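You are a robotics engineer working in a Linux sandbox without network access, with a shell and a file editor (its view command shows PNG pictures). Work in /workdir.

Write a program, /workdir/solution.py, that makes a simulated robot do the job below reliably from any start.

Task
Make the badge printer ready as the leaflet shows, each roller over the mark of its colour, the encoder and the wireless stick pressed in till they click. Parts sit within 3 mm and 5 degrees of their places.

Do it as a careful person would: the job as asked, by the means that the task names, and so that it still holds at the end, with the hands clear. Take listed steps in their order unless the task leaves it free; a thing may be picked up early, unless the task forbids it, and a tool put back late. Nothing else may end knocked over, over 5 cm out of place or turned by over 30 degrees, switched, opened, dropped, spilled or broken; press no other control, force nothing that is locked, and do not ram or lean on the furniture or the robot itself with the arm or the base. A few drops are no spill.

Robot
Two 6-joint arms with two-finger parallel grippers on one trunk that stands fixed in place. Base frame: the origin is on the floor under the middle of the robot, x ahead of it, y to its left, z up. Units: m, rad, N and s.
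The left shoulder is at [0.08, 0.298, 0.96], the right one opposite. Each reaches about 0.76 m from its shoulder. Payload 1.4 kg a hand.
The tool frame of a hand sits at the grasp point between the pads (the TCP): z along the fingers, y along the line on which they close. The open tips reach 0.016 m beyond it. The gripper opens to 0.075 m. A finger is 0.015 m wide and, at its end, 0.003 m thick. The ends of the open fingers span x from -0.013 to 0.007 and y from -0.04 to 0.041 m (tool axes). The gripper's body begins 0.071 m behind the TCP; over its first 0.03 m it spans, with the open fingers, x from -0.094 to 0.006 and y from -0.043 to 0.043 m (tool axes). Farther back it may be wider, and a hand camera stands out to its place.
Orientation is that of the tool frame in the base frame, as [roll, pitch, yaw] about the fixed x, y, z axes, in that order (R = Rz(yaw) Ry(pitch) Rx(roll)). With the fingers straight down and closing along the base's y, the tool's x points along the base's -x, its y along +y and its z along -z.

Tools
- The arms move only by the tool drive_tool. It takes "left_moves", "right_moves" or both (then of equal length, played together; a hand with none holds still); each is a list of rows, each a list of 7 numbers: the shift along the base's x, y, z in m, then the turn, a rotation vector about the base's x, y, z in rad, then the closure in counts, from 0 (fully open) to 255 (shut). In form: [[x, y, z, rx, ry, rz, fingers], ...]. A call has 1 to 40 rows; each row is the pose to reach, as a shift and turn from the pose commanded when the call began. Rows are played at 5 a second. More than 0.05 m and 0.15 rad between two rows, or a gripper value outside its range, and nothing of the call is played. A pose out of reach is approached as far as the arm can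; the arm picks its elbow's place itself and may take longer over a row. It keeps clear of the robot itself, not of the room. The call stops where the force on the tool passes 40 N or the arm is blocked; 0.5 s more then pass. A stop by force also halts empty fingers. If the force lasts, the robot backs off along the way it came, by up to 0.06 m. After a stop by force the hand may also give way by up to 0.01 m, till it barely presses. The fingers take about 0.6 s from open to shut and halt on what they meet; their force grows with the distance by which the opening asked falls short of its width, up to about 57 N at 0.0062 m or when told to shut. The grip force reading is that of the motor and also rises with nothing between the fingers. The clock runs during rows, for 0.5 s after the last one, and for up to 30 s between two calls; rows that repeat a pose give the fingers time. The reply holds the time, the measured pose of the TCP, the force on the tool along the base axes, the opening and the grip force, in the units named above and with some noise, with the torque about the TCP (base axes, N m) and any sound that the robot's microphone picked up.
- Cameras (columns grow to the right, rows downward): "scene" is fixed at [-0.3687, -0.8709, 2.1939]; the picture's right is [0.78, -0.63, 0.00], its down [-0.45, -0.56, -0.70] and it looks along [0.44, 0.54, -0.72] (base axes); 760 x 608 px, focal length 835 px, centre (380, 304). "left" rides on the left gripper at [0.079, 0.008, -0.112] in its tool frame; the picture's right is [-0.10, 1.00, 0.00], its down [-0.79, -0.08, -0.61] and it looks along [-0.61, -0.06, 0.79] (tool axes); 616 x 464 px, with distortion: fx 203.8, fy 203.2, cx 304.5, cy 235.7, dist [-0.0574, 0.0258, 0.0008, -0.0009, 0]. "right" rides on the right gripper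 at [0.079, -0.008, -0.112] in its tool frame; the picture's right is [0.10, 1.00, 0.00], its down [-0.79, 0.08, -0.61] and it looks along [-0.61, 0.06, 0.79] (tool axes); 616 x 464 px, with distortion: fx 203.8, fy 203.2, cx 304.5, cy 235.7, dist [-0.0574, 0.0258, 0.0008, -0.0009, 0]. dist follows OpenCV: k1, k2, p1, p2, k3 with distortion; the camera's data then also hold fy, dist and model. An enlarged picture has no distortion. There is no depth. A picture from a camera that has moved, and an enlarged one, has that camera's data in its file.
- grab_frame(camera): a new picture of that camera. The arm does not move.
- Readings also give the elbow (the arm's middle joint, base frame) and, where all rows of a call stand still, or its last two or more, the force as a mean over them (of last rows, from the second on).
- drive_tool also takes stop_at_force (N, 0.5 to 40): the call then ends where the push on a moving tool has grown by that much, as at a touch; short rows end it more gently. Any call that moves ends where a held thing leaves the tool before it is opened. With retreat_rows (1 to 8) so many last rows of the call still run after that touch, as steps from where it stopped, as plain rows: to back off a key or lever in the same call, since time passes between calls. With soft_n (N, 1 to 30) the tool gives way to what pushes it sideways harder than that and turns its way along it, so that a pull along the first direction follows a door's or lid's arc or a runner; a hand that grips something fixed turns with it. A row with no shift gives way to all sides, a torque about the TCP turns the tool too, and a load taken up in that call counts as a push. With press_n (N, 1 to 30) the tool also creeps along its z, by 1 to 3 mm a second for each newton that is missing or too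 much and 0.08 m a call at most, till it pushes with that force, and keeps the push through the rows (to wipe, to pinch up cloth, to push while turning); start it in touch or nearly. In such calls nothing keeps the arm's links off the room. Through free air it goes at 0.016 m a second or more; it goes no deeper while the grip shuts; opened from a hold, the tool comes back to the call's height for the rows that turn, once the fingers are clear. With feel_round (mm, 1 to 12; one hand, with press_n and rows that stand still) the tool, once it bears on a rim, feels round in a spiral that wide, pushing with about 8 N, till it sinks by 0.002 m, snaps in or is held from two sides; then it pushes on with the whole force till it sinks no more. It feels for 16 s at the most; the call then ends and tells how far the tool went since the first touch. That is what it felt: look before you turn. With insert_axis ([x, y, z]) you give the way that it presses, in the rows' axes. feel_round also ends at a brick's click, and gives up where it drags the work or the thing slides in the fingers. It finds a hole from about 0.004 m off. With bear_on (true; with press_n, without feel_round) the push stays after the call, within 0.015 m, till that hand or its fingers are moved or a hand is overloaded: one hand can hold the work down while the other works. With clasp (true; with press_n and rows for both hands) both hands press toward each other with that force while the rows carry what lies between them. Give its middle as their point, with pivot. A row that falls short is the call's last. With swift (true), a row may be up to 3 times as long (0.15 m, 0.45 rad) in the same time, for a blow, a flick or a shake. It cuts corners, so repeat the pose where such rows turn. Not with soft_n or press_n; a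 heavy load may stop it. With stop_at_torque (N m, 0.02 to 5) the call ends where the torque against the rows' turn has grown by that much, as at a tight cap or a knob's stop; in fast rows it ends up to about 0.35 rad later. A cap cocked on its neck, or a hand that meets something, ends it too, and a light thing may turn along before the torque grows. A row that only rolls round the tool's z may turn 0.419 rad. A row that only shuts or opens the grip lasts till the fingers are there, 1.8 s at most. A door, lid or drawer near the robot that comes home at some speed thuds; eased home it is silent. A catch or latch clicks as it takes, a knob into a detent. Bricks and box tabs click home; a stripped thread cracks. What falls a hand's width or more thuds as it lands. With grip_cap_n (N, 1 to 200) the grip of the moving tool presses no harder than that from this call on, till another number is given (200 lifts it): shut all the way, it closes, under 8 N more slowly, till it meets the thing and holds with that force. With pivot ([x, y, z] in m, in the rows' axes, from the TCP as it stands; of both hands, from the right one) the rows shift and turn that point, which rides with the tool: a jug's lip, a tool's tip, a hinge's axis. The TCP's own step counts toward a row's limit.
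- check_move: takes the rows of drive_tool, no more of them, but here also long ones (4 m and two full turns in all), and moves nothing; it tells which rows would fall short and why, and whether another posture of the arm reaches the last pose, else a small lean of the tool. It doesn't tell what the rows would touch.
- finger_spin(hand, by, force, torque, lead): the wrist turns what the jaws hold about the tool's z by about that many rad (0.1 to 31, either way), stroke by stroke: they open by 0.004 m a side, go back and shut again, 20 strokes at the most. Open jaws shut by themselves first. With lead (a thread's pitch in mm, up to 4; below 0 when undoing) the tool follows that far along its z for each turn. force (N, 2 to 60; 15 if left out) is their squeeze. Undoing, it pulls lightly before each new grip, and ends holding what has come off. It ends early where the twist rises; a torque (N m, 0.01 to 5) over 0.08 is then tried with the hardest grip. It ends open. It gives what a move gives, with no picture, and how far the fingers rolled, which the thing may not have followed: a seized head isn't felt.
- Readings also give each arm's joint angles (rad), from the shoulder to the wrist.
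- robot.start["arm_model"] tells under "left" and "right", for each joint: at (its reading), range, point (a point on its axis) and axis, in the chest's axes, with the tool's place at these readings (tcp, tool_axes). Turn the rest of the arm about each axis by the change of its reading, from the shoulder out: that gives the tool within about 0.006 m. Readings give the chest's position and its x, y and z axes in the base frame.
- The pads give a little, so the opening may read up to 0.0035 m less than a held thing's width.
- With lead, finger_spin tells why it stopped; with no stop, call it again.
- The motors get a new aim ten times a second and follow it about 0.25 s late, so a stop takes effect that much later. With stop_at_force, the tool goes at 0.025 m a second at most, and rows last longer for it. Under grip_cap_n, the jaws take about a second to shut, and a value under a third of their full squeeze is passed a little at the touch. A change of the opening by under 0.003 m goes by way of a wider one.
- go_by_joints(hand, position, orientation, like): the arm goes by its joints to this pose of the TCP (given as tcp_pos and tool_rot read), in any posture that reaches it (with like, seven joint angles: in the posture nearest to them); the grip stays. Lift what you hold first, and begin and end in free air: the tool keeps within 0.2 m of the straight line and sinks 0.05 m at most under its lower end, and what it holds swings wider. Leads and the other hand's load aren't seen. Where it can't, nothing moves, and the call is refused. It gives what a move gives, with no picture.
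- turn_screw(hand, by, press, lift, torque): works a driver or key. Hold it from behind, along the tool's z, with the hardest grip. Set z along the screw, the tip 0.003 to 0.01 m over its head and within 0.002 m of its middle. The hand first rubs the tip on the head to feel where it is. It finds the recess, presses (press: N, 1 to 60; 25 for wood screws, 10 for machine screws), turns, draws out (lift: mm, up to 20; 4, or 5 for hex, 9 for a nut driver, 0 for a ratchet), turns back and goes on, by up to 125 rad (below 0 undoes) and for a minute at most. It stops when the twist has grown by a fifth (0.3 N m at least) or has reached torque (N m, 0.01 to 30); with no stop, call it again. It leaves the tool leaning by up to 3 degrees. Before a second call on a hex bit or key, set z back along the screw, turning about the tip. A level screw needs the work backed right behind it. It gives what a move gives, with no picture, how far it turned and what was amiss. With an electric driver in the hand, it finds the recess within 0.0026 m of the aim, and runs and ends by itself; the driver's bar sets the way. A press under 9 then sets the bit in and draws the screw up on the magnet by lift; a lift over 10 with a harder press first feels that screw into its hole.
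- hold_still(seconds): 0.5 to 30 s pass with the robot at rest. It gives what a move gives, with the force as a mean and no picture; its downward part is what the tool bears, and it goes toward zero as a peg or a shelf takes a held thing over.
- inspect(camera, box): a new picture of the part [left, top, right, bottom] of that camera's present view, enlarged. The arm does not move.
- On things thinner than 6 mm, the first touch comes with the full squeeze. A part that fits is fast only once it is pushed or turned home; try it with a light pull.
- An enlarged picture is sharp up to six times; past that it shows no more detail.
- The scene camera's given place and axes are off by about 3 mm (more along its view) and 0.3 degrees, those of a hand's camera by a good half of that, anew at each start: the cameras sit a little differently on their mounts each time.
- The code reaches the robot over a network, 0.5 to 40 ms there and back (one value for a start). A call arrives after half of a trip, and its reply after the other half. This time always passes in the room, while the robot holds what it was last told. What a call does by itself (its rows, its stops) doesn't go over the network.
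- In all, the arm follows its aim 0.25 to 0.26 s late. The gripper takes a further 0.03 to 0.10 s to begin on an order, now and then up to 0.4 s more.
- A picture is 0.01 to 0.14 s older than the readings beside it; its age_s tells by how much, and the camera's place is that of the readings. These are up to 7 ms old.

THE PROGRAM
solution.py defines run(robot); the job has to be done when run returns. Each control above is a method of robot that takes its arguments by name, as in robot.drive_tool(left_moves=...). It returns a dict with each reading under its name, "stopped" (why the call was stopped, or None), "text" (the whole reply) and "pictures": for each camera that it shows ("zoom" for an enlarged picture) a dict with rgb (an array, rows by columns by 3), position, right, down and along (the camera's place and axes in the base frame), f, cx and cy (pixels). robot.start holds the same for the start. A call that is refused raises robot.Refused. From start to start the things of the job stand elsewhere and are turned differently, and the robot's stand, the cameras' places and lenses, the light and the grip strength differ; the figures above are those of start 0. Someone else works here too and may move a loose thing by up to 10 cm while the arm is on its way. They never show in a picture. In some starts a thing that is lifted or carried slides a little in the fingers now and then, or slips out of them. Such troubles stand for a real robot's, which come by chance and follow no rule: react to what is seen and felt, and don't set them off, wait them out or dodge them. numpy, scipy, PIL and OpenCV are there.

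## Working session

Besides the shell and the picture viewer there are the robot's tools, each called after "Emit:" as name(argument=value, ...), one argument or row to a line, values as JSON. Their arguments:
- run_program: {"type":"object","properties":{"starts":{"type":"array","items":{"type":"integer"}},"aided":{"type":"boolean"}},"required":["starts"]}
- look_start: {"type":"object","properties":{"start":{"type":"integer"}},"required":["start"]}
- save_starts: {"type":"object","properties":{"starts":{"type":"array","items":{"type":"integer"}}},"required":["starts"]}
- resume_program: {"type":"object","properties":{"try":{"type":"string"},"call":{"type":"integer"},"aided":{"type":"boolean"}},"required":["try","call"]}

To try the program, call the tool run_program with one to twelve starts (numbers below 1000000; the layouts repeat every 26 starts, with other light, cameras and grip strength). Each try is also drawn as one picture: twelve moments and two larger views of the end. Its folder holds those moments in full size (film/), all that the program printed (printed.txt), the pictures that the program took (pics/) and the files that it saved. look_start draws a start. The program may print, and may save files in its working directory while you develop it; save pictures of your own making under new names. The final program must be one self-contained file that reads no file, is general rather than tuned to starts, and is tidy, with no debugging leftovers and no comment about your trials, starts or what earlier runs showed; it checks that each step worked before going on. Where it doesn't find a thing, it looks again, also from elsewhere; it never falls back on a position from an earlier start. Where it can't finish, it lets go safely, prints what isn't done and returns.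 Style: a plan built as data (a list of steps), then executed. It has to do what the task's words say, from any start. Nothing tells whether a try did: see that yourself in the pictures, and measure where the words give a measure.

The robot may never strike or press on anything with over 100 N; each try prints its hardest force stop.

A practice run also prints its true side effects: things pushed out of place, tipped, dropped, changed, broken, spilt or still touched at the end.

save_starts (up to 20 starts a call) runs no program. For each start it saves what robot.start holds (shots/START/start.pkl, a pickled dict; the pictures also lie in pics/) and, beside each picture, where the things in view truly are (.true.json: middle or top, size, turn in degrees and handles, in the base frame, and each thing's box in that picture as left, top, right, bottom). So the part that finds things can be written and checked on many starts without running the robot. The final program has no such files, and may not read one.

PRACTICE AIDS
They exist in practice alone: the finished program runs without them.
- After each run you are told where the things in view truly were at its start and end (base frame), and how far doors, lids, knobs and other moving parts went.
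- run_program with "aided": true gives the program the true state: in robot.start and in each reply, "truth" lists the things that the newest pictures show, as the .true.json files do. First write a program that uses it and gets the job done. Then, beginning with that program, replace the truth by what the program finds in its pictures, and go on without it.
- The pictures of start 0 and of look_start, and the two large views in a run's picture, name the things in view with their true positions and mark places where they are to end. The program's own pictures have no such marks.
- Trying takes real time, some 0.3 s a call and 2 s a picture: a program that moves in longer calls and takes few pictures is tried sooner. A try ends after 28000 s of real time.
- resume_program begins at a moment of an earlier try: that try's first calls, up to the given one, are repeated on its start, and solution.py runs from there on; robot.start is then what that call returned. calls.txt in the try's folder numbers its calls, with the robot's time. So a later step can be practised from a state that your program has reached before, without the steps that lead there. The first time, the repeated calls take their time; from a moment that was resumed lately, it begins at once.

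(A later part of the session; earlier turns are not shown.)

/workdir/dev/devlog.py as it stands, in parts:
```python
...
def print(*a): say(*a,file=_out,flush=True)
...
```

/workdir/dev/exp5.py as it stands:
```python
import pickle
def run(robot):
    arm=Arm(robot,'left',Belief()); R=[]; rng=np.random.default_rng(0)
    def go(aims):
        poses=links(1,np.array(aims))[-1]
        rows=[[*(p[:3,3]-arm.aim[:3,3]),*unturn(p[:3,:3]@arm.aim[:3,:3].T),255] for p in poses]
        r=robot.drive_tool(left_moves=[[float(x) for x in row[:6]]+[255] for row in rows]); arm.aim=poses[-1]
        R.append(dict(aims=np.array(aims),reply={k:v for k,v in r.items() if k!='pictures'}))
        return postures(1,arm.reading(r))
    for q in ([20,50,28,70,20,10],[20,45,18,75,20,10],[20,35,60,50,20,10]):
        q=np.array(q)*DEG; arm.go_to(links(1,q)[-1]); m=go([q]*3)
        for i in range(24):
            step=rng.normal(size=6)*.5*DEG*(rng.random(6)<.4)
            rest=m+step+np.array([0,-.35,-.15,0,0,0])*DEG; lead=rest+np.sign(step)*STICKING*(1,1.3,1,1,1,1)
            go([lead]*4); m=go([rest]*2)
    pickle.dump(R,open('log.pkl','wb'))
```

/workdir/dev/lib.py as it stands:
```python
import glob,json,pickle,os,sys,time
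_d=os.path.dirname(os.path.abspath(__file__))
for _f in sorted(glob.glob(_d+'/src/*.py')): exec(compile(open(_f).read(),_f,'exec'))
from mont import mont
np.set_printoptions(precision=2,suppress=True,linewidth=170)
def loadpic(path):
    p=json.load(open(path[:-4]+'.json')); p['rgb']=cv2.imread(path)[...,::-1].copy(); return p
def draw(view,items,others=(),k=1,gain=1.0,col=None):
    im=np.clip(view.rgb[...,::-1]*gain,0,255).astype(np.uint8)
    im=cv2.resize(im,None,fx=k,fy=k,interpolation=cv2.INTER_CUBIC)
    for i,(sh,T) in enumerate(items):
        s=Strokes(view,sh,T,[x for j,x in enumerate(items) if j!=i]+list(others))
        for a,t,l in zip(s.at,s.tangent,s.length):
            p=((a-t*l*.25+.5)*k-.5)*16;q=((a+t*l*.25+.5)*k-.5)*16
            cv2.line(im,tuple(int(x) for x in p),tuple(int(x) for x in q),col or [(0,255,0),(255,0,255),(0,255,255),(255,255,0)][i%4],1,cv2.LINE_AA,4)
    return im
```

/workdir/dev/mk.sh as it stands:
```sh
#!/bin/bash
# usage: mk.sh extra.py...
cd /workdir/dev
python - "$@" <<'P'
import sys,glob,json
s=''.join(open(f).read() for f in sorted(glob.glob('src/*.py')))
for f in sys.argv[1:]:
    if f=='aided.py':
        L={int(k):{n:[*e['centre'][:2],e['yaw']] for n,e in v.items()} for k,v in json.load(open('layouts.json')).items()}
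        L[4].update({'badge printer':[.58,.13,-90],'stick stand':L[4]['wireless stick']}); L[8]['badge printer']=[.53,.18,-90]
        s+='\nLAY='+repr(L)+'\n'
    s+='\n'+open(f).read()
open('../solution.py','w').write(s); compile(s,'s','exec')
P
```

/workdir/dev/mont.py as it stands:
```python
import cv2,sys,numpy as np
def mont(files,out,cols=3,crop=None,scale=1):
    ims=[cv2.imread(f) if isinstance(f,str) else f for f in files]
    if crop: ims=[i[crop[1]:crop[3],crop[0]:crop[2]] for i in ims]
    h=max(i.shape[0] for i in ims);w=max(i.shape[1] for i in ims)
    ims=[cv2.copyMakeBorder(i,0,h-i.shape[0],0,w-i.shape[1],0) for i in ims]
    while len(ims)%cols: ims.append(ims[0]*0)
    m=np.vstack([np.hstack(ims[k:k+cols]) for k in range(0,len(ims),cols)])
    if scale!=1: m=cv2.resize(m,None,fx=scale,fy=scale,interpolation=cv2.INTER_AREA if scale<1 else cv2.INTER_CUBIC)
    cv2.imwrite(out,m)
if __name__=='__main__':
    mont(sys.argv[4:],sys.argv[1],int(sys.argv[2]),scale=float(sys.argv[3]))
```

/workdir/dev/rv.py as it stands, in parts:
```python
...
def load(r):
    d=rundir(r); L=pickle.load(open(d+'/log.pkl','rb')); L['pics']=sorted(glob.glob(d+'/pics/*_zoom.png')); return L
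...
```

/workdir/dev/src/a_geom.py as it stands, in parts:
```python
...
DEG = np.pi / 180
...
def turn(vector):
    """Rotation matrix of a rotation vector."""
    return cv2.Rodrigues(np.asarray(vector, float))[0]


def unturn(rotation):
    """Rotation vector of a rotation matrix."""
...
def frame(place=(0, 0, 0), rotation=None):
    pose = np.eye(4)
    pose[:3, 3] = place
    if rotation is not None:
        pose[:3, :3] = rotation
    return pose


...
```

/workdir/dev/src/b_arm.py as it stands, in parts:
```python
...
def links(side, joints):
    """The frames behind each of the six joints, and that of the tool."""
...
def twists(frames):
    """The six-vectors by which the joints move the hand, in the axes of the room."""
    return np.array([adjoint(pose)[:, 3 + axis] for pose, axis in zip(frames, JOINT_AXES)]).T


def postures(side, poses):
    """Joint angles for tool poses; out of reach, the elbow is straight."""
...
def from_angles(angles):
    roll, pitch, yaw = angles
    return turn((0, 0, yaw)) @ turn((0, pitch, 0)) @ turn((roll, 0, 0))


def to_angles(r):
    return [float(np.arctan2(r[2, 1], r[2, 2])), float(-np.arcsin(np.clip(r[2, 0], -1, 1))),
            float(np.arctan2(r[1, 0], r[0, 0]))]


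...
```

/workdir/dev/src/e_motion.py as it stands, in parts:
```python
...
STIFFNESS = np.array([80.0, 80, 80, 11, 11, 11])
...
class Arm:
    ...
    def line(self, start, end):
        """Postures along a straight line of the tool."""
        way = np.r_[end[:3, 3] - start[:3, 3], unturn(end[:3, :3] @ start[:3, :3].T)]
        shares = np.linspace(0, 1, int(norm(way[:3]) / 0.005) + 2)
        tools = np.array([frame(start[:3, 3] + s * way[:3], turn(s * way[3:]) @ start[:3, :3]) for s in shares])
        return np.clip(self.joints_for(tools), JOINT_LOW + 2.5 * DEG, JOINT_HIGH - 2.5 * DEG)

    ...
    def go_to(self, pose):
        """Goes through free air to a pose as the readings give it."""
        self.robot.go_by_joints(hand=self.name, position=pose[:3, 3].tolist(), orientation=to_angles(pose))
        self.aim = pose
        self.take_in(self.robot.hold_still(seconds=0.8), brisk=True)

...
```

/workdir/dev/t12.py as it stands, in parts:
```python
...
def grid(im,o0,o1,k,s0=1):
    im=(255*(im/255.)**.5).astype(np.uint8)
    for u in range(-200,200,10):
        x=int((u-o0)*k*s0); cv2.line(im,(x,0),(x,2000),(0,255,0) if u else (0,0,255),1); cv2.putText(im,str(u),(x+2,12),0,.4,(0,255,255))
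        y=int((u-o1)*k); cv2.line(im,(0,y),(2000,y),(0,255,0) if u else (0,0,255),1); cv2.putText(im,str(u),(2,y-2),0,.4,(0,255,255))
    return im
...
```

```bash
cd /workdir/dev; cat > t29.py <<'E'
from lib import *
R=pickle.load(open('/workdir/runs/013_start2/log.pkl','rb'))
f6=lambda v:' '.join('%5.2f'%x for x in v)
print(R[1]['reply']['text'][:600]); prev=None
for i,r in enumerate(R[:36]):
    y=r['reply']; T=frame(y['left_tcp_pos'],from_angles(y['left_tool_rot'])); q=postures(1,T); ja=np.delete(y['left_joint angles'],2)
    fr=links(1,q); F=np.array(y.get('left_mean force',y['left_wrist_force'])); tau=twists(fr).T@np.r_[F,np.array(y['left_ft_torque'])+np.cross(T[:3,3],F)]
    if prev is not None: print(i,'lead',f6((r['aims'][-1]-q)[1:4]/DEG),'fromF',f6((-tau/STIFFNESS)[1:4]/DEG),'dq',f6((q-prev[0])[1:4]/DEG),'dja',f6((ja-prev[1])[1:4]/DEG),'ja-q',f6((ja-q)[1:4]/DEG))
    prev=q,ja
E
python t29.py
```

```text
time: 5.5
left_tcp_pos: [0.595, 0.4425, 0.96]
left_tool_rot: [-2.923, 0.595, -3.018]
left_wrist_force: [-1.7, -0.8, -0.2]
left_mean force: [-1.0, -0.43, -0.89]
left_ft_torque: [-0.03, 0.02, 0.02]
left_finger_gap: 0.0
left_grip_force: 42.7
left_joint angles: [-0.346, 0.867, 0.0, 0.737, 0.997, 1.232, -0.194]
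left_elbow: [0.268, 0.3749, 1.1311]
right_tcp_pos: [0.3375, -0.2047, 0.983]
right_tool_rot: [3.129, 0.0, -3.132]
right_wrist_force: [-0.6, -1.0, 0.2]
right_mean force: [0.14, 0.29, 0.17]
right_ft_torque: [0.0, 0.01, -0.03]
right_finger_gap: 0.0751
right_grip_force: 0.1
right_joint angles: [0
1 lead -0.48  0.13 -0.22 fromF -0.36 -0.36 -1.80 dq  0.13 -0.28  0.22 dja  0.00  0.00  0.11 ja-q  0.00 13.73 -13.70
2 lead -0.45  0.11 -0.19 fromF -0.07 -0.01  0.26 dq -0.03  0.03 -0.03 dja  0.00  0.00  0.00 ja-q  0.04 13.71 -13.67
3 lead -0.39 -1.00 -0.89 fromF -0.53 -0.56 -2.92 dq  0.04 -0.73 -0.23 dja  0.00 -0.74 -0.34 ja-q  0.00 13.69 -13.78
4 lead -0.30 -0.20  0.07 fromF  0.29  0.54  3.70 dq -0.08  0.16 -0.21 dja  0.00 -0.06  0.00 ja-q  0.08 13.48 -13.58
5 lead  1.76 -1.77  0.20 fromF -0.26 -0.57 -4.22 dq -0.05  0.30 -0.20 dja  0.11  0.06 -0.06 ja-q  0.25 13.24 -13.43
6 lead -0.41  0.66 -0.19 fromF  0.04  0.04  0.15 dq  0.16 -1.48  0.40 dja  0.00 -1.09  0.06 ja-q  0.09 13.63 -13.77
7 lead -2.33  1.22 -0.01 fromF  0.31  0.69  5.22 dq -0.10 -0.03  0.01 dja -0.11  0.00  0.11 ja-q  0.08 13.66 -13.67
8 lead -0.41  0.12 -0.06 fromF  0.05  0.12  0.91 dq  0.10  0.16  0.05 dja  0.00  0.23 -0.11 ja-q -0.02 13.73 -13.83
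9 lead  2.34 -1.41  0.38 fromF  0.24  0.21  0.71 dq -0.02  1.26 -0.38 dja  0.11  1.09 -0.17 ja-q  0.12 13.56 -13.62
10 lead  0.45 -1.46  0.42 fromF -0.44 -0.65 -4.04 dq -0.12  0.05 -0.03 dja -0.11  0.00  0.00 ja-q  0.12 13.51 -13.58
11 lead -0.61 -0.84 -0.27 fromF  0.11  0.36  2.66 dq  0.26  2.51 -0.73 dja  0.11  2.81 -0.92 ja-q -0.02 13.81 -13.77
12 lead -0.41 -1.16  0.58 fromF -0.35 -0.39 -1.99 dq -0.20 -0.63 -0.10 dja -0.11 -0.80  0.00 ja-q  0.06 13.64 -13.67
13 lead -0.41 -0.05 -0.05 fromF  0.44  0.57  3.19 dq  0.06 -0.10  0.05 dja  0.11 -0.11  0.00 ja-q  0.12 13.62 -13.72
14 lead -0.41 -0.05 -0.05 fromF  0.40  0.64  4.04 dq  0.00  0.00  0.00 dja  0.00  0.00  0.00 ja-q  0.12 13.62 -13.72
15 lead -0.41 -0.15  0.04 fromF -0.20 -0.15 -0.49 dq  0.06 -0.00 -0.04 dja  0.00  0.00  0.00 ja-q  0.06 13.63 -13.67
16 lead -0.41 -0.07 -0.03 fromF -0.09  0.08  1.26 dq  0.01 -0.08  0.07 dja  0.00  0.00  0.00 ja-q  0.05 13.71 -13.74
17 lead -0.48  0.10 -0.16 fromF  0.22  0.31  1.88 dq  0.13 -0.25  0.16 dja  0.00  0.00  0.00 ja-q -0.08 13.96 -13.90
18 lead -0.39 -0.07 -0.07 fromF -0.42 -0.47 -2.44 dq -0.09  0.17 -0.10 dja  0.00  0.00  0.00 ja-q  0.02 13.79 -13.81
19 lead  1.58 -0.06  0.59 fromF -0.23 -0.55 -4.03 dq  0.28 -0.09  0.21 dja  0.11  0.11  0.23 ja-q -0.14 14.00 -13.79
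20 lead -0.21 -0.19 -0.12 fromF -0.16 -0.02  0.56 dq -0.22  0.13 -0.04 dja  0.00 -0.11  0.00 ja-q  0.08 13.76 -13.75
21 lead  1.94 -0.21  0.04 fromF  0.25  0.03 -0.92 dq  0.15  0.06 -0.04 dja  0.11  0.11 -0.11 ja-q  0.04 13.81 -13.82
22 lead  0.08 -0.36  0.18 fromF -0.47 -0.52 -2.70 dq -0.16  0.15 -0.14 dja -0.11  0.00  0.11 ja-q  0.08 13.66 -13.57
23 lead -0.41  0.13 -0.47 fromF  0.19  0.30  1.88 dq  0.06 -0.28 -0.29 dja  0.00 -0.11 -0.52 ja-q  0.02 13.83 -13.80
24 lead -0.37 -0.11  0.39 fromF -0.21 -0.35 -2.25 dq -0.04  0.24 -0.11 dja  0.00  0.17 -0.11 ja-q  0.06 13.76 -13.81
25 lead -0.17 -0.77  0.28 fromF -0.16 -0.11 -0.33 dq -0.18 -0.51 -0.28 dja -0.11 -0.86  0.00 ja-q  0.12 13.41 -13.53
26 lead -0.42  0.63 -0.06 fromF  0.26  0.26  1.20 dq  0.25 -0.45  0.34 dja  0.11  0.00  0.00 ja-q -0.01 13.86 -13.86
27 lead  1.75 -1.25  0.05 fromF -0.40 -0.74 -5.17 dq  0.06  0.10 -0.05 dja  0.00  0.06 -0.11 ja-q -0.08 13.82 -13.93
28 lead -0.28  0.03  0.02 fromF -0.12 -0.15 -0.72 dq  0.01 -0.34  0.03 dja  0.11 -0.34  0.11 ja-q  0.03 13.81 -13.84
29 lead -0.20 -0.44  0.26 fromF -0.13 -0.07 -0.09 dq -0.15  0.29 -0.26 dja  0.00  0.00  0.00 ja-q  0.18 13.52 -13.58
30 lead -0.33 -0.15  0.01 fromF  0.06 -0.02 -0.43 dq  0.14 -0.30  0.25 dja  0.00  0.00  0.00 ja-q  0.04 13.81 -13.83
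31 lead -0.30 -1.60  0.03 fromF -0.30 -0.35 -1.87 dq -0.05 -0.02 -0.03 dja -0.11  0.00  0.00 ja-q -0.03 13.84 -13.80
32 lead -0.30 -0.67  0.06 fromF -0.26 -0.27 -1.43 dq  0.00  0.02 -0.03 dja  0.11 -0.11  0.00 ja-q  0.09 13.70 -13.77
33 lead  0.84 -0.27 -0.53 fromF -0.47 -0.81 -5.44 dq  1.37  0.12 -0.36 dja  1.49 -0.11 -0.17 ja-q  0.20 13.46 -13.58
34 lead -1.26  0.14 -0.04 fromF -0.35 -0.27 -0.93 dq  0.08 -0.41  0.27 dja -0.11  0.00  0.00 ja-q  0.01 13.87 -13.85
35 lead  2.00 -0.98  0.22 fromF  0.23  0.06 -0.44 dq  0.06  0.83 -0.22 dja  0.11  0.69 -0.11 ja-q  0.06 13.73 -13.74
```

```bash
cd /workdir/dev; cat > t29.py <<'E'
from lib import *
R=pickle.load(open('/workdir/runs/013_start2/log.pkl','rb'))
f6=lambda v:' '.join('%5.2f'%x for x in v)
Q=[];JA=[]
for r in R:
    y=r['reply']; T=frame(y['left_tcp_pos'],from_angles(y['left_tool_rot'])); Q.append(postures(1,T)); JA.append(np.delete(y['left_joint angles'],2))
Q=np.array(Q);JA=np.array(JA); sg=np.sign([np.corrcoef(np.diff(Q[99:,k]),np.diff(JA[99:,k]))[0,1] for k in range(6)])
off=(JA*sg-Q); print(sg,[off[a:a+49].mean(0)/DEG for a in (0,49,98)],[off[a:a+49].std(0)/DEG for a in (0,49,98)])
for a in map(int,sys.argv[1:]):
  q=JA[a:a+49]*sg-off[a:a+49].mean(0)
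  for i in range(1,49,2):
    L,Rr=R[a+i]['aims'][-1],R[a+i+1]['aims'][-1]
    print(i,'lead0',f6((L-q[i-1])[1:4]/DEG),'moved',f6((q[i]-q[i-1])[1:4]/DEG),'left',f6((L-q[i])[1:4]/DEG),'| rest0',f6((Rr-q[i])[1:4]/DEG),'moved',f6((q[i+1]-q[i])[1:4]/DEG))
  print()
E
python t29.py 0 98
```

```text
[-1.  1.  1.  1. -1. -1.] [array([ -0.  ,   0.05,  13.69, -13.73, -90.  ,  -0.  ]), array([ -0.  ,   0.07,  13.65, -13.71, -90.  ,  -0.  ]), array([  0.  ,   0.02,  13.74, -13.75, -90.  ,   0.01])] [array([0.04, 0.08, 0.16, 0.11, 0.05, 0.06]), array([0.03, 0.15, 0.3 , 0.2 , 0.06, 0.05]), array([0.04, 0.06, 0.09, 0.08, 0.06, 0.05])]
1 lead0 -0.43  0.08 -0.14 moved  0.00  0.00  0.11 left -0.43  0.08 -0.25 | rest0 -0.43  0.08 -0.25 moved  0.00  0.00  0.00
3 lead0 -0.33 -1.74 -1.18 moved  0.00 -0.74 -0.34 left -0.33 -1.00 -0.84 | rest0 -0.33 -0.05 -0.09 moved  0.00 -0.06  0.00
5 lead0  1.68 -1.26 -0.16 moved  0.11  0.06 -0.06 left  1.57 -1.32 -0.10 | rest0 -0.45 -0.37 -0.10 moved  0.00 -1.09  0.06
7 lead0 -2.47  1.25  0.04 moved -0.11  0.00  0.11 left -2.36  1.25 -0.08 | rest0 -0.34  0.30 -0.08 moved  0.00  0.23 -0.11
9 lead0  2.40 -0.19  0.10 moved  0.11  1.09 -0.17 left  2.28 -1.28  0.27 | rest0  0.27 -1.28  0.27 moved -0.11  0.00  0.00
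11 lead0 -0.42  1.84 -1.15 moved  0.11  2.81 -0.92 left -0.53 -0.96 -0.23 | rest0 -0.53 -1.91  0.52 moved -0.11 -0.80  0.00
13 lead0 -0.35 -0.10 -0.06 moved  0.11 -0.11  0.00 left -0.47  0.01 -0.06 | rest0 -0.47  0.01 -0.06 moved  0.00  0.00  0.00
15 lead0 -0.41 -0.09 -0.02 moved  0.00  0.00  0.00 left -0.41 -0.09 -0.02 | rest0 -0.41 -0.09 -0.02 moved  0.00  0.00  0.00
17 lead0 -0.35 -0.17  0.01 moved  0.00  0.00  0.00 left -0.35 -0.17  0.01 | rest0 -0.35 -0.17  0.01 moved  0.00  0.00  0.00
19 lead0  1.90 -0.25  0.88 moved  0.11  0.11  0.23 left  1.78 -0.37  0.65 | rest0 -0.23 -0.37 -0.10 moved  0.00 -0.11  0.00
21 lead0  2.06 -0.22  0.02 moved  0.11  0.11 -0.11 left  1.95 -0.33  0.13 | rest0 -0.07 -0.33  0.13 moved -0.11  0.00  0.11
23 lead0 -0.38 -0.12 -0.92 moved  0.00 -0.11 -0.52 left -0.38 -0.01 -0.40 | rest0 -0.38 -0.01  0.35 moved  0.00  0.17 -0.11
25 lead0 -0.35 -1.35  0.07 moved -0.11 -0.86  0.00 left -0.24 -0.49  0.07 | rest0 -0.24  0.46  0.07 moved  0.11  0.00  0.00
27 lead0  1.88 -1.33  0.13 moved  0.00  0.06 -0.11 left  1.88 -1.38  0.25 | rest0 -0.13 -0.43  0.25 moved  0.11 -0.34  0.11
29 lead0 -0.32 -0.27  0.11 moved  0.00  0.00  0.00 left -0.32 -0.27  0.11 | rest0 -0.32 -0.27  0.11 moved  0.00  0.00  0.00
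31 lead0 -0.34 -1.75  0.10 moved -0.11  0.00  0.00 left -0.22 -1.75  0.10 | rest0 -0.22 -0.80  0.10 moved  0.11 -0.11  0.00
33 lead0  2.18 -0.16 -0.85 moved  1.49 -0.11 -0.17 left  0.69 -0.05 -0.68 | rest0 -1.33 -0.05  0.07 moved -0.11  0.00  0.00
35 lead0  2.11 -0.34  0.11 moved  0.11  0.69 -0.11 left  2.00 -1.02  0.23 | rest0 -0.02 -1.02  0.23 moved -0.11 -0.11  0.00
37 lead0 -2.33 -0.16 -1.10 moved -0.17 -0.06 -0.40 left -2.16 -0.10 -0.70 | rest0 -0.15 -0.10  0.05 moved  0.06  0.06 -0.11
39 lead0 -0.41 -1.39 -0.06 moved -0.06 -0.29  0.00 left -0.35 -1.10 -0.06 | rest0 -0.35 -0.15 -0.06 moved  0.06 -0.06  0.00
41 lead0  2.24 -0.03 -0.04 moved  1.03  0.06  0.00 left  1.21 -0.09 -0.04 | rest0 -0.80 -0.09 -0.04 moved -0.11 -0.46  0.00
43 lead0  2.23 -1.59  0.05 moved  1.09 -1.20 -0.17 left  1.15 -0.39  0.22 | rest0 -0.87  0.56  0.22 moved  0.00 -0.11  0.06
45 lead0 -0.25 -0.43  0.16 moved  0.00  0.00 -0.06 left -0.25 -0.43  0.21 | rest0 -0.25 -0.43  0.21 moved  0.00  0.00  0.00
47 lead0 -0.34 -0.25 -1.29 moved  0.00 -0.11 -0.63 left -0.34 -0.14 -0.66 | rest0 -0.34 -0.14  0.09 moved  0.00  0.00  0.00

1 lead0 -0.43 -0.00 -0.09 moved  0.00  0.11  0.00 left -0.43 -0.12 -0.09 | rest0 -0.43 -0.12 -0.09 moved  0.00  0.00  0.00
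3 lead0 -2.34 -0.34 -1.01 moved -0.57 -0.11 -0.06 left -1.77 -0.23 -0.95 | rest0  0.25 -0.23 -0.20 moved  0.11  0.11  0.00
5 lead0 -2.94 -0.10 -0.14 moved -1.15 -0.11  0.00 left -1.79  0.01 -0.14 | rest0  0.23  0.01 -0.14 moved  0.11  0.00  0.00
7 lead0 -3.04 -1.22  0.83 moved -0.92 -0.92  0.69 left -2.12 -0.30  0.14 | rest0 -0.11  0.65 -0.61 moved  0.11  0.11  0.00
9 lead0 -0.32 -0.23  0.06 moved  0.00  0.00  0.00 left -0.32 -0.23  0.06 | rest0 -0.32 -0.23  0.06 moved  0.00 -0.11  0.00
11 lead0  2.39  0.91  1.08 moved  1.60  0.11  0.80 left  0.79  0.80  0.28 | rest0 -1.23 -0.15 -0.47 moved -0.11 -0.11  0.06
13 lead0 -2.60 -0.18  0.06 moved -0.40  0.00  0.00 left -2.20 -0.18  0.06 | rest0 -0.18 -0.18  0.06 moved  0.11  0.00 -0.06
15 lead0  2.02 -1.38 -0.03 moved  0.63 -0.17  0.00 left  1.39 -1.21 -0.03 | rest0 -0.62 -0.26 -0.03 moved -0.11 -0.11  0.00
17 lead0 -0.44 -0.02 -0.05 moved  0.00  0.00  0.00 left -0.44 -0.02 -0.05 | rest0 -0.44 -0.02 -0.05 moved  0.00  0.00  0.00
19 lead0 -0.37 -1.64  0.04 moved -0.11 -0.29  0.00 left -0.26 -1.35  0.04 | rest0 -0.26 -0.40  0.04 moved  0.11  0.00  0.00
21 lead0 -0.38 -0.22  0.04 moved -0.11  0.00  0.00 left -0.27 -0.22  0.04 | rest0 -0.27 -0.22  0.04 moved  0.00  0.00  0.00
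23 lead0 -0.33  0.87  0.00 moved  0.11  0.11  0.00 left -0.44  0.76  0.00 | rest0 -0.44 -0.19  0.00 moved  0.00  0.00  0.00
25 lead0 -3.42 -0.17 -0.02 moved -2.23 -0.11  0.06 left -1.19 -0.06 -0.07 | rest0  0.83 -0.06 -0.07 moved  0.11  0.11 -0.06
27 lead0 -0.40 -0.09 -1.25 moved  0.00  0.00  0.00 left -0.40 -0.09 -1.25 | rest0 -0.40 -0.09 -0.50 moved  0.00  0.00  0.00
29 lead0 -2.91 -0.16  1.31 moved -1.09 -0.11  0.80 left -1.82 -0.05  0.51 | rest0  0.19 -0.05 -0.24 moved  0.11  0.00  0.00
31 lead0 -0.40  1.62 -1.76 moved  0.00  0.57 -0.74 left -0.40  1.04 -1.01 | rest0 -0.40  0.09 -0.26 moved  0.00  0.00  0.11
33 lead0 -0.33  1.77  0.03 moved  0.00  1.60  0.00 left -0.33  0.16  0.03 | rest0 -0.33 -0.79  0.03 moved  0.00 -0.06  0.00
35 lead0 -0.41  1.20 -0.08 moved  0.00  0.17  0.00 left -0.41  1.02 -0.08 | rest0 -0.41  0.07 -0.08 moved  0.00 -0.11  0.00
37 lead0 -2.65 -1.47 -0.95 moved -1.03 -0.29 -0.57 left -1.61 -1.18 -0.37 | rest0  0.40 -0.23  0.38 moved  0.11  0.11  0.00
39 lead0  1.76 -1.61  1.17 moved  0.52 -0.92  0.80 left  1.25 -0.70  0.37 | rest0 -0.77  0.25 -0.38 moved -0.11 -0.11  0.00
41 lead0 -0.28  1.64 -0.04 moved  0.00  1.03  0.00 left -0.28  0.61 -0.04 | rest0 -0.28 -0.34 -0.04 moved  0.00 -0.11  0.00
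43 lead0 -0.33 -1.36 -0.01 moved  0.00 -0.97  0.00 left -0.33 -0.38 -0.01 | rest0 -0.33  0.57 -0.01 moved  0.00  0.00  0.00
45 lead0 -0.30 -0.17  1.02 moved  0.00  0.00  0.86 left -0.30 -0.17  0.16 | rest0 -0.30 -0.17 -0.59 moved  0.00  0.00 -0.06
47 lead0  2.12 -0.23  0.17 moved  0.69  0.00  0.00 left  1.43 -0.23  0.17 | rest0 -0.59 -0.23  0.17 moved -0.11  0.00  0.00
```

```bash
cd /workdir/dev; python - <<'E'
s=open('exp5.py').read()
i=s.index('    for q in (')
s=s[:i]+'''    for q in ([20,50,28,70,20,10],[20,35,60,50,20,10]):
        q=np.array(q)*DEG; arm.go_to(links(1,q)[-1]); m=go([q]*3)
        for k in (1,2,3):
            rest=m+np.array([0,-.35,-.15,0,0,0])*DEG; e=np.eye(6)[k]*DEG; f=(0,1.4,.6,.4)[k]
            for v in np.r_[f+np.arange(16)*.15,2.25,1.2-f-np.arange(18)*.15]: m=go([rest+v*e]); R[-1]['k']=k
            go([m+np.array([0,-.35,-.15,0,0,0])*DEG]*2)
        for n in (1,1,1,4,4,4):
          for sg in (1,-1):
            rest=m+np.array([0,-.35,-.15,0,0,0])*DEG; e=np.eye(6)[1]*DEG*sg
            go([rest+2.5*e*(i+1)/n for i in range(n)]+[rest+2.5*e]*2); R[-1]['k']=10+n; m=go([rest+2.5*e-2*e*(i+1)/n for i in range(n)]); R[-1]['k']=20+n
    pickle.dump(R,open('log.pkl','wb'))
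'''
open('exp6.py','w').write(s)
E
./mk.sh exp6.py
```

```text
(no output)
```

Emit:
run_program(
  starts=[2],
  aided=true,
)

```text
start 2: the program ran to its end; ended at 232 s after 270 calls; force stops 0; side effects: none; picture: runs/014_start2/film.png
truly, at the start (base frame, m): feed roller middle [0.443, 0.209, 0.757], turned -85.0 degrees; cleaning roller middle [0.439, 0.257, 0.757], turned -85.0 degrees; ribbon cassette middle [0.437, 0.389, 0.754], turned -105.0 degrees; printer hood middle [0.695, 0.375, 0.78], turned -1.0 degrees; card hopper middle [0.379, -0.238, 0.766], turned 11.0 degrees; blank card stack middle [0.501, -0.24, 0.75], turned -94.0 degrees; card weight middle [0.444, -0.435, 0.75], turned 136.0 degrees; hopper lid middle [0.429, -0.12, 0.751], turned -11.0 degrees; card catcher middle [0.649, -0.232, 0.754], turned 56.0 degrees; card encoder middle [0.441, -0.011, 0.75], turned -72.0 degrees; wireless stick middle [0.48, 0.092, 0.769], turned -98.0 degrees; roller rest middle [0.441, 0.232, 0.752], turned -85.0 degrees; badge printer middle [0.58, 0.03, 0.79], turned -90.0 degrees; stick stand middle [0.48, 0.092, 0.749], turned -98.0 degrees
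truly, at the end (base frame, m): feed roller middle [0.443, 0.209, 0.757], turned -85.0 degrees; cleaning roller middle [0.439, 0.257, 0.757], turned -85.0 degrees; ribbon cassette middle [0.437, 0.389, 0.754], turned -105.0 degrees; printer hood middle [0.695, 0.375, 0.78], turned -1.0 degrees; card hopper middle [0.379, -0.238, 0.766], turned 11.0 degrees; blank card stack middle [0.501, -0.24, 0.75], turned -94.0 degrees; card weight middle [0.444, -0.435, 0.75], turned 136.0 degrees; hopper lid middle [0.429, -0.12, 0.751], turned -11.0 degrees; card catcher middle [0.649, -0.232, 0.754], turned 56.0 degrees; card encoder middle [0.441, -0.011, 0.75], turned -72.0 degrees; wireless stick middle [0.48, 0.092, 0.769], turned -98.0 degrees; roller rest middle [0.441, 0.232, 0.752], turned -85.0 degrees; stick stand middle [0.48, 0.092, 0.749], turned -98.0 degrees; badge printer middle [0.58, 0.03, 0.79], turned -90.0 degrees
```

```bash
cd /workdir/dev; cat > t30.py <<'E'
from lib import *
import matplotlib; matplotlib.use('Agg'); import matplotlib.pyplot as plt
R=pickle.load(open(glob.glob('/workdir/runs/014*/log.pkl')[0],'rb'))
JA=np.array([np.delete(r['reply']['left_joint angles'],2) for r in R])*(-1,1,1,1,-1,-1)-np.array([0,.04,13.72,-13.73,-90,0])*DEG
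A=np.array([r['aims'][-1] for r in R]); n=len(R)//2
fig,ax=plt.subplots(3,2,figsize=(16,9))
for c in (0,1):
  for k in (1,2,3):
    ax[k-1,c].plot(A[c*n:c*n+n,k]/DEG,'r.-',lw=.5,ms=3); ax[k-1,c].plot(JA[c*n:c*n+n,k]/DEG,'b.-',ms=4); ax[k-1,c].grid()
plt.tight_layout(); plt.savefig('ov.png',dpi=80)
E
python t30.py
```

```text
Traceback (most recent call last):
  File "/workdir/dev/t30.py", line 2, in <module>
    import matplotlib; matplotlib.use('Agg'); import matplotlib.pyplot as plt
    ^^^^^^^^^^^^^^^^^
ModuleNotFoundError: No module named 'matplotlib'
```

View /workdir/dev/ov.png

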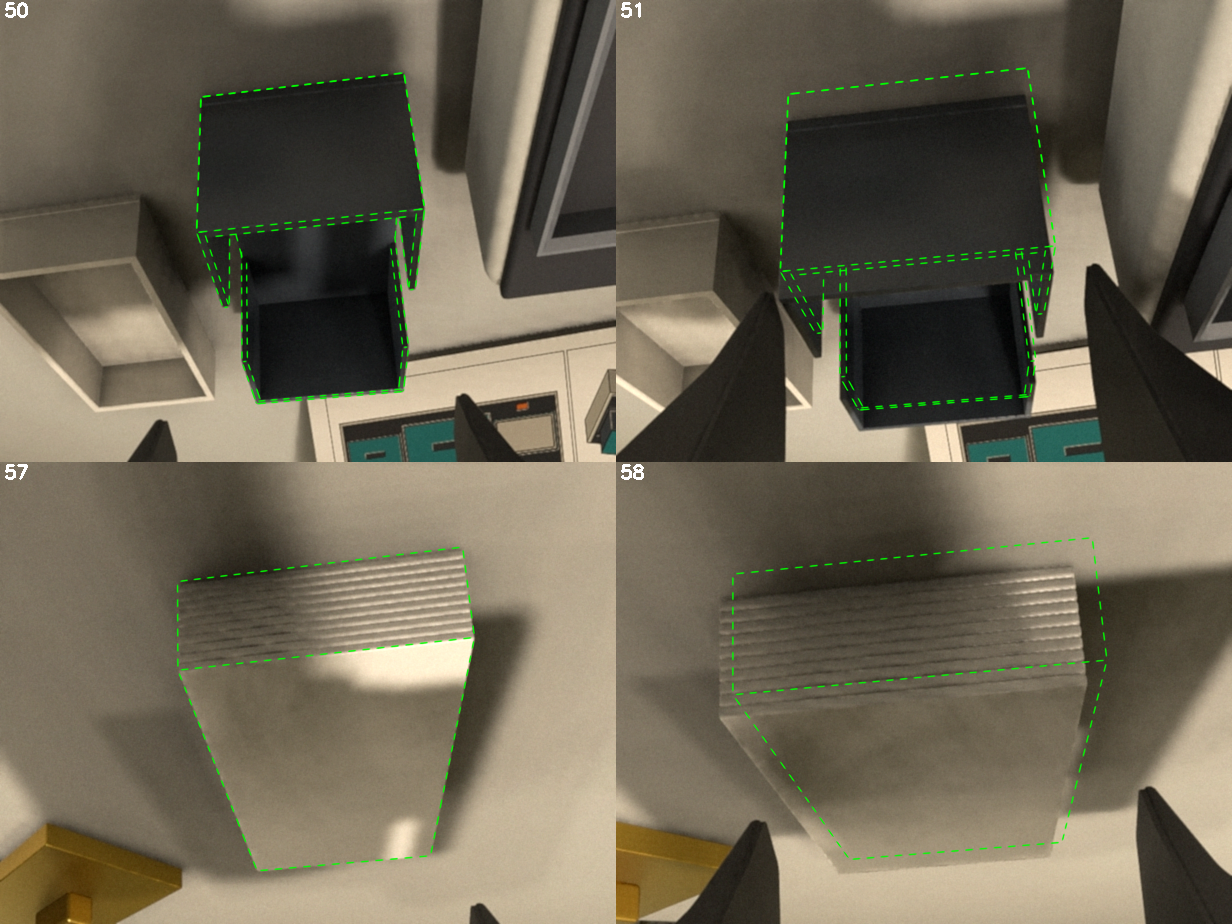

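```bash
cd /workdir/dev; cat > t30.py <<'E'
from lib import *
R=pickle.load(open(glob.glob('/workdir/runs/%s*/log.pkl'%sys.argv[1])[0],'rb'))
JA=np.array([np.delete(r['reply']['left_joint angles'],2) for r in R])*(-1,1,1,1,-1,-1)-np.array([0,.04,13.72,-13.73,-90,0])*DEG
A=np.array([r['aims'][-1] for r in R]); n=len(R)//2
im=np.full((780,1400,3),255,np.uint8)
for c in (0,1):
  for k in (1,2,3):
    a=A[c*n:c*n+n,k]/DEG; j=JA[c*n:c*n+n,k]/DEG; mid=(a.max()+a.min())/2; sc=250/max(np.ptp(a),6); y=lambda v:int(130+260*(k-1)-(v-mid)*sc); x=lambda i:int(700*c+10+i*680/n)
    for g in np.arange(np.ceil(a.min()),a.max()): cv2.line(im,(x(0),y(g)),(x(n),y(g)),(220,220,220))
    for v,col in ((a,(0,0,255)),(j,(255,0,0))):
        for i in range(n):
            cv2.circle(im,(x(i),y(v[i])),2,col,-1)
            if i: cv2.line(im,(x(i-1),y(v[i-1])),(x(i),y(v[i])),col)
cv2.imwrite('ov.png',im)
E
python t30.py 014
```

```text
(no output)
```

View /workdir/dev/ov.png

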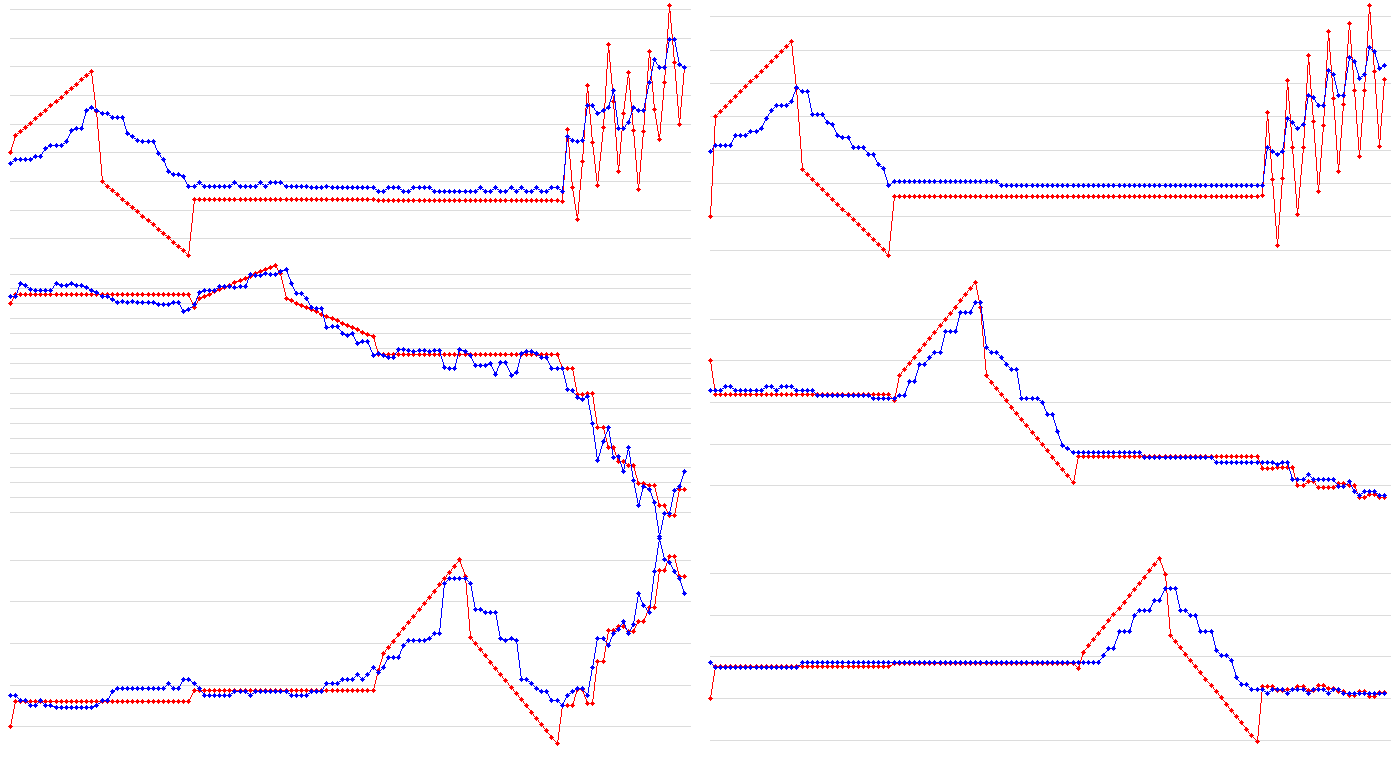

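```bash
cd /workdir/dev; cat > t31.py <<'E'
from lib import *
from scipy.spatial.transform import Rotation as Rot
R=pickle.load(open(glob.glob('/workdir/runs/014*/log.pkl')[0],'rb'))
JA=np.array([np.delete(r['reply']['left_joint angles'],2) for r in R])*(-1,1,1,1,-1,-1)-np.array([0,.04,13.72,-13.73,-90,0])*DEG
A=np.array([r['aims'][-1] for r in R]); n=len(R)//2; T=links(1,A)[-1]
rd=lambda v,q: np.round(v/q)*q if q else v
def model(kind,qp,qr):
    out=[]; acc=T[0].copy()
    for i,t in enumerate(T):
        if i==n: acc=t.copy()
        p=T[max(i-1,0)] if i!=n else t
        if kind=='euler': o=frame(rd(t[:3,3],qp),from_angles(rd(np.array(to_angles(t)),qr)))
        if kind=='rotvec': o=frame(rd(t[:3,3],qp),turn(rd(unturn(t),qr)))
        if kind=='quat': o=frame(rd(t[:3,3],qp),Rot.from_quat(rd(Rot.from_matrix(t[:3,:3]).as_quat(),qr)).as_matrix())
        if kind=='row': o=frame(p[:3,3]+rd((t-p)[:3,3],qp),turn(rd(unturn(t[:3,:3]@p[:3,:3].T),qr))@p[:3,:3])
        if kind=='acc': o=acc=frame(acc[:3,3]+rd((t-p)[:3,3],qp),turn(rd(unturn(t[:3,:3]@p[:3,:3].T),qr))@acc[:3,:3])
        out.append(o)
    return postures(1,np.array(out))
def score(B):
    res=[]
    for c in (0,1):
      for k in (1,2,3):
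        s=slice(c*n+1,c*n+110); b=B[s,k]/DEG; j=JA[s,k]/DEG; prev=JA[c*n:c*n+109,k]/DEG
        res.append(min(np.sqrt(np.mean((np.clip(prev,b-u,b+d)-j)**2)) for u in np.arange(0,1.8,.1) for d in np.arange(0,2.4,.1)))
    return np.array(res)
out=[(score(model(k,qp,qr)),k,qp,qr) for k in ('euler','rotvec','quat','row','acc') for qp in (0,.0001,.001) for qr in (0,.001,.005,.01)]
print(out[0])
for o in sorted(out,key=lambda o:o[0].sum())[:8]: print(o)
E
python t31.py
```

```text
(array([0.18, 0.39, 0.14, 0.1 , 0.08, 0.07]), 'euler', 0, 0)
(array([0.16, 0.4 , 0.14, 0.1 , 0.08, 0.08]), 'acc', 0.0001, 0)
(array([0.17, 0.38, 0.14, 0.1 , 0.08, 0.08]), 'row', 0.0001, 0.001)
(array([0.17, 0.38, 0.14, 0.1 , 0.08, 0.07]), 'row', 0, 0.001)
(array([0.19, 0.38, 0.14, 0.1 , 0.08, 0.07]), 'euler', 0.0001, 0)
(array([0.19, 0.38, 0.14, 0.1 , 0.08, 0.07]), 'rotvec', 0.0001, 0)
(array([0.19, 0.38, 0.14, 0.1 , 0.08, 0.07]), 'quat', 0.0001, 0)
(array([0.15, 0.39, 0.14, 0.1 , 0.11, 0.07]), 'row', 0.0001, 0.01)
(array([0.18, 0.39, 0.14, 0.1 , 0.08, 0.07]), 'euler', 0, 0)
```

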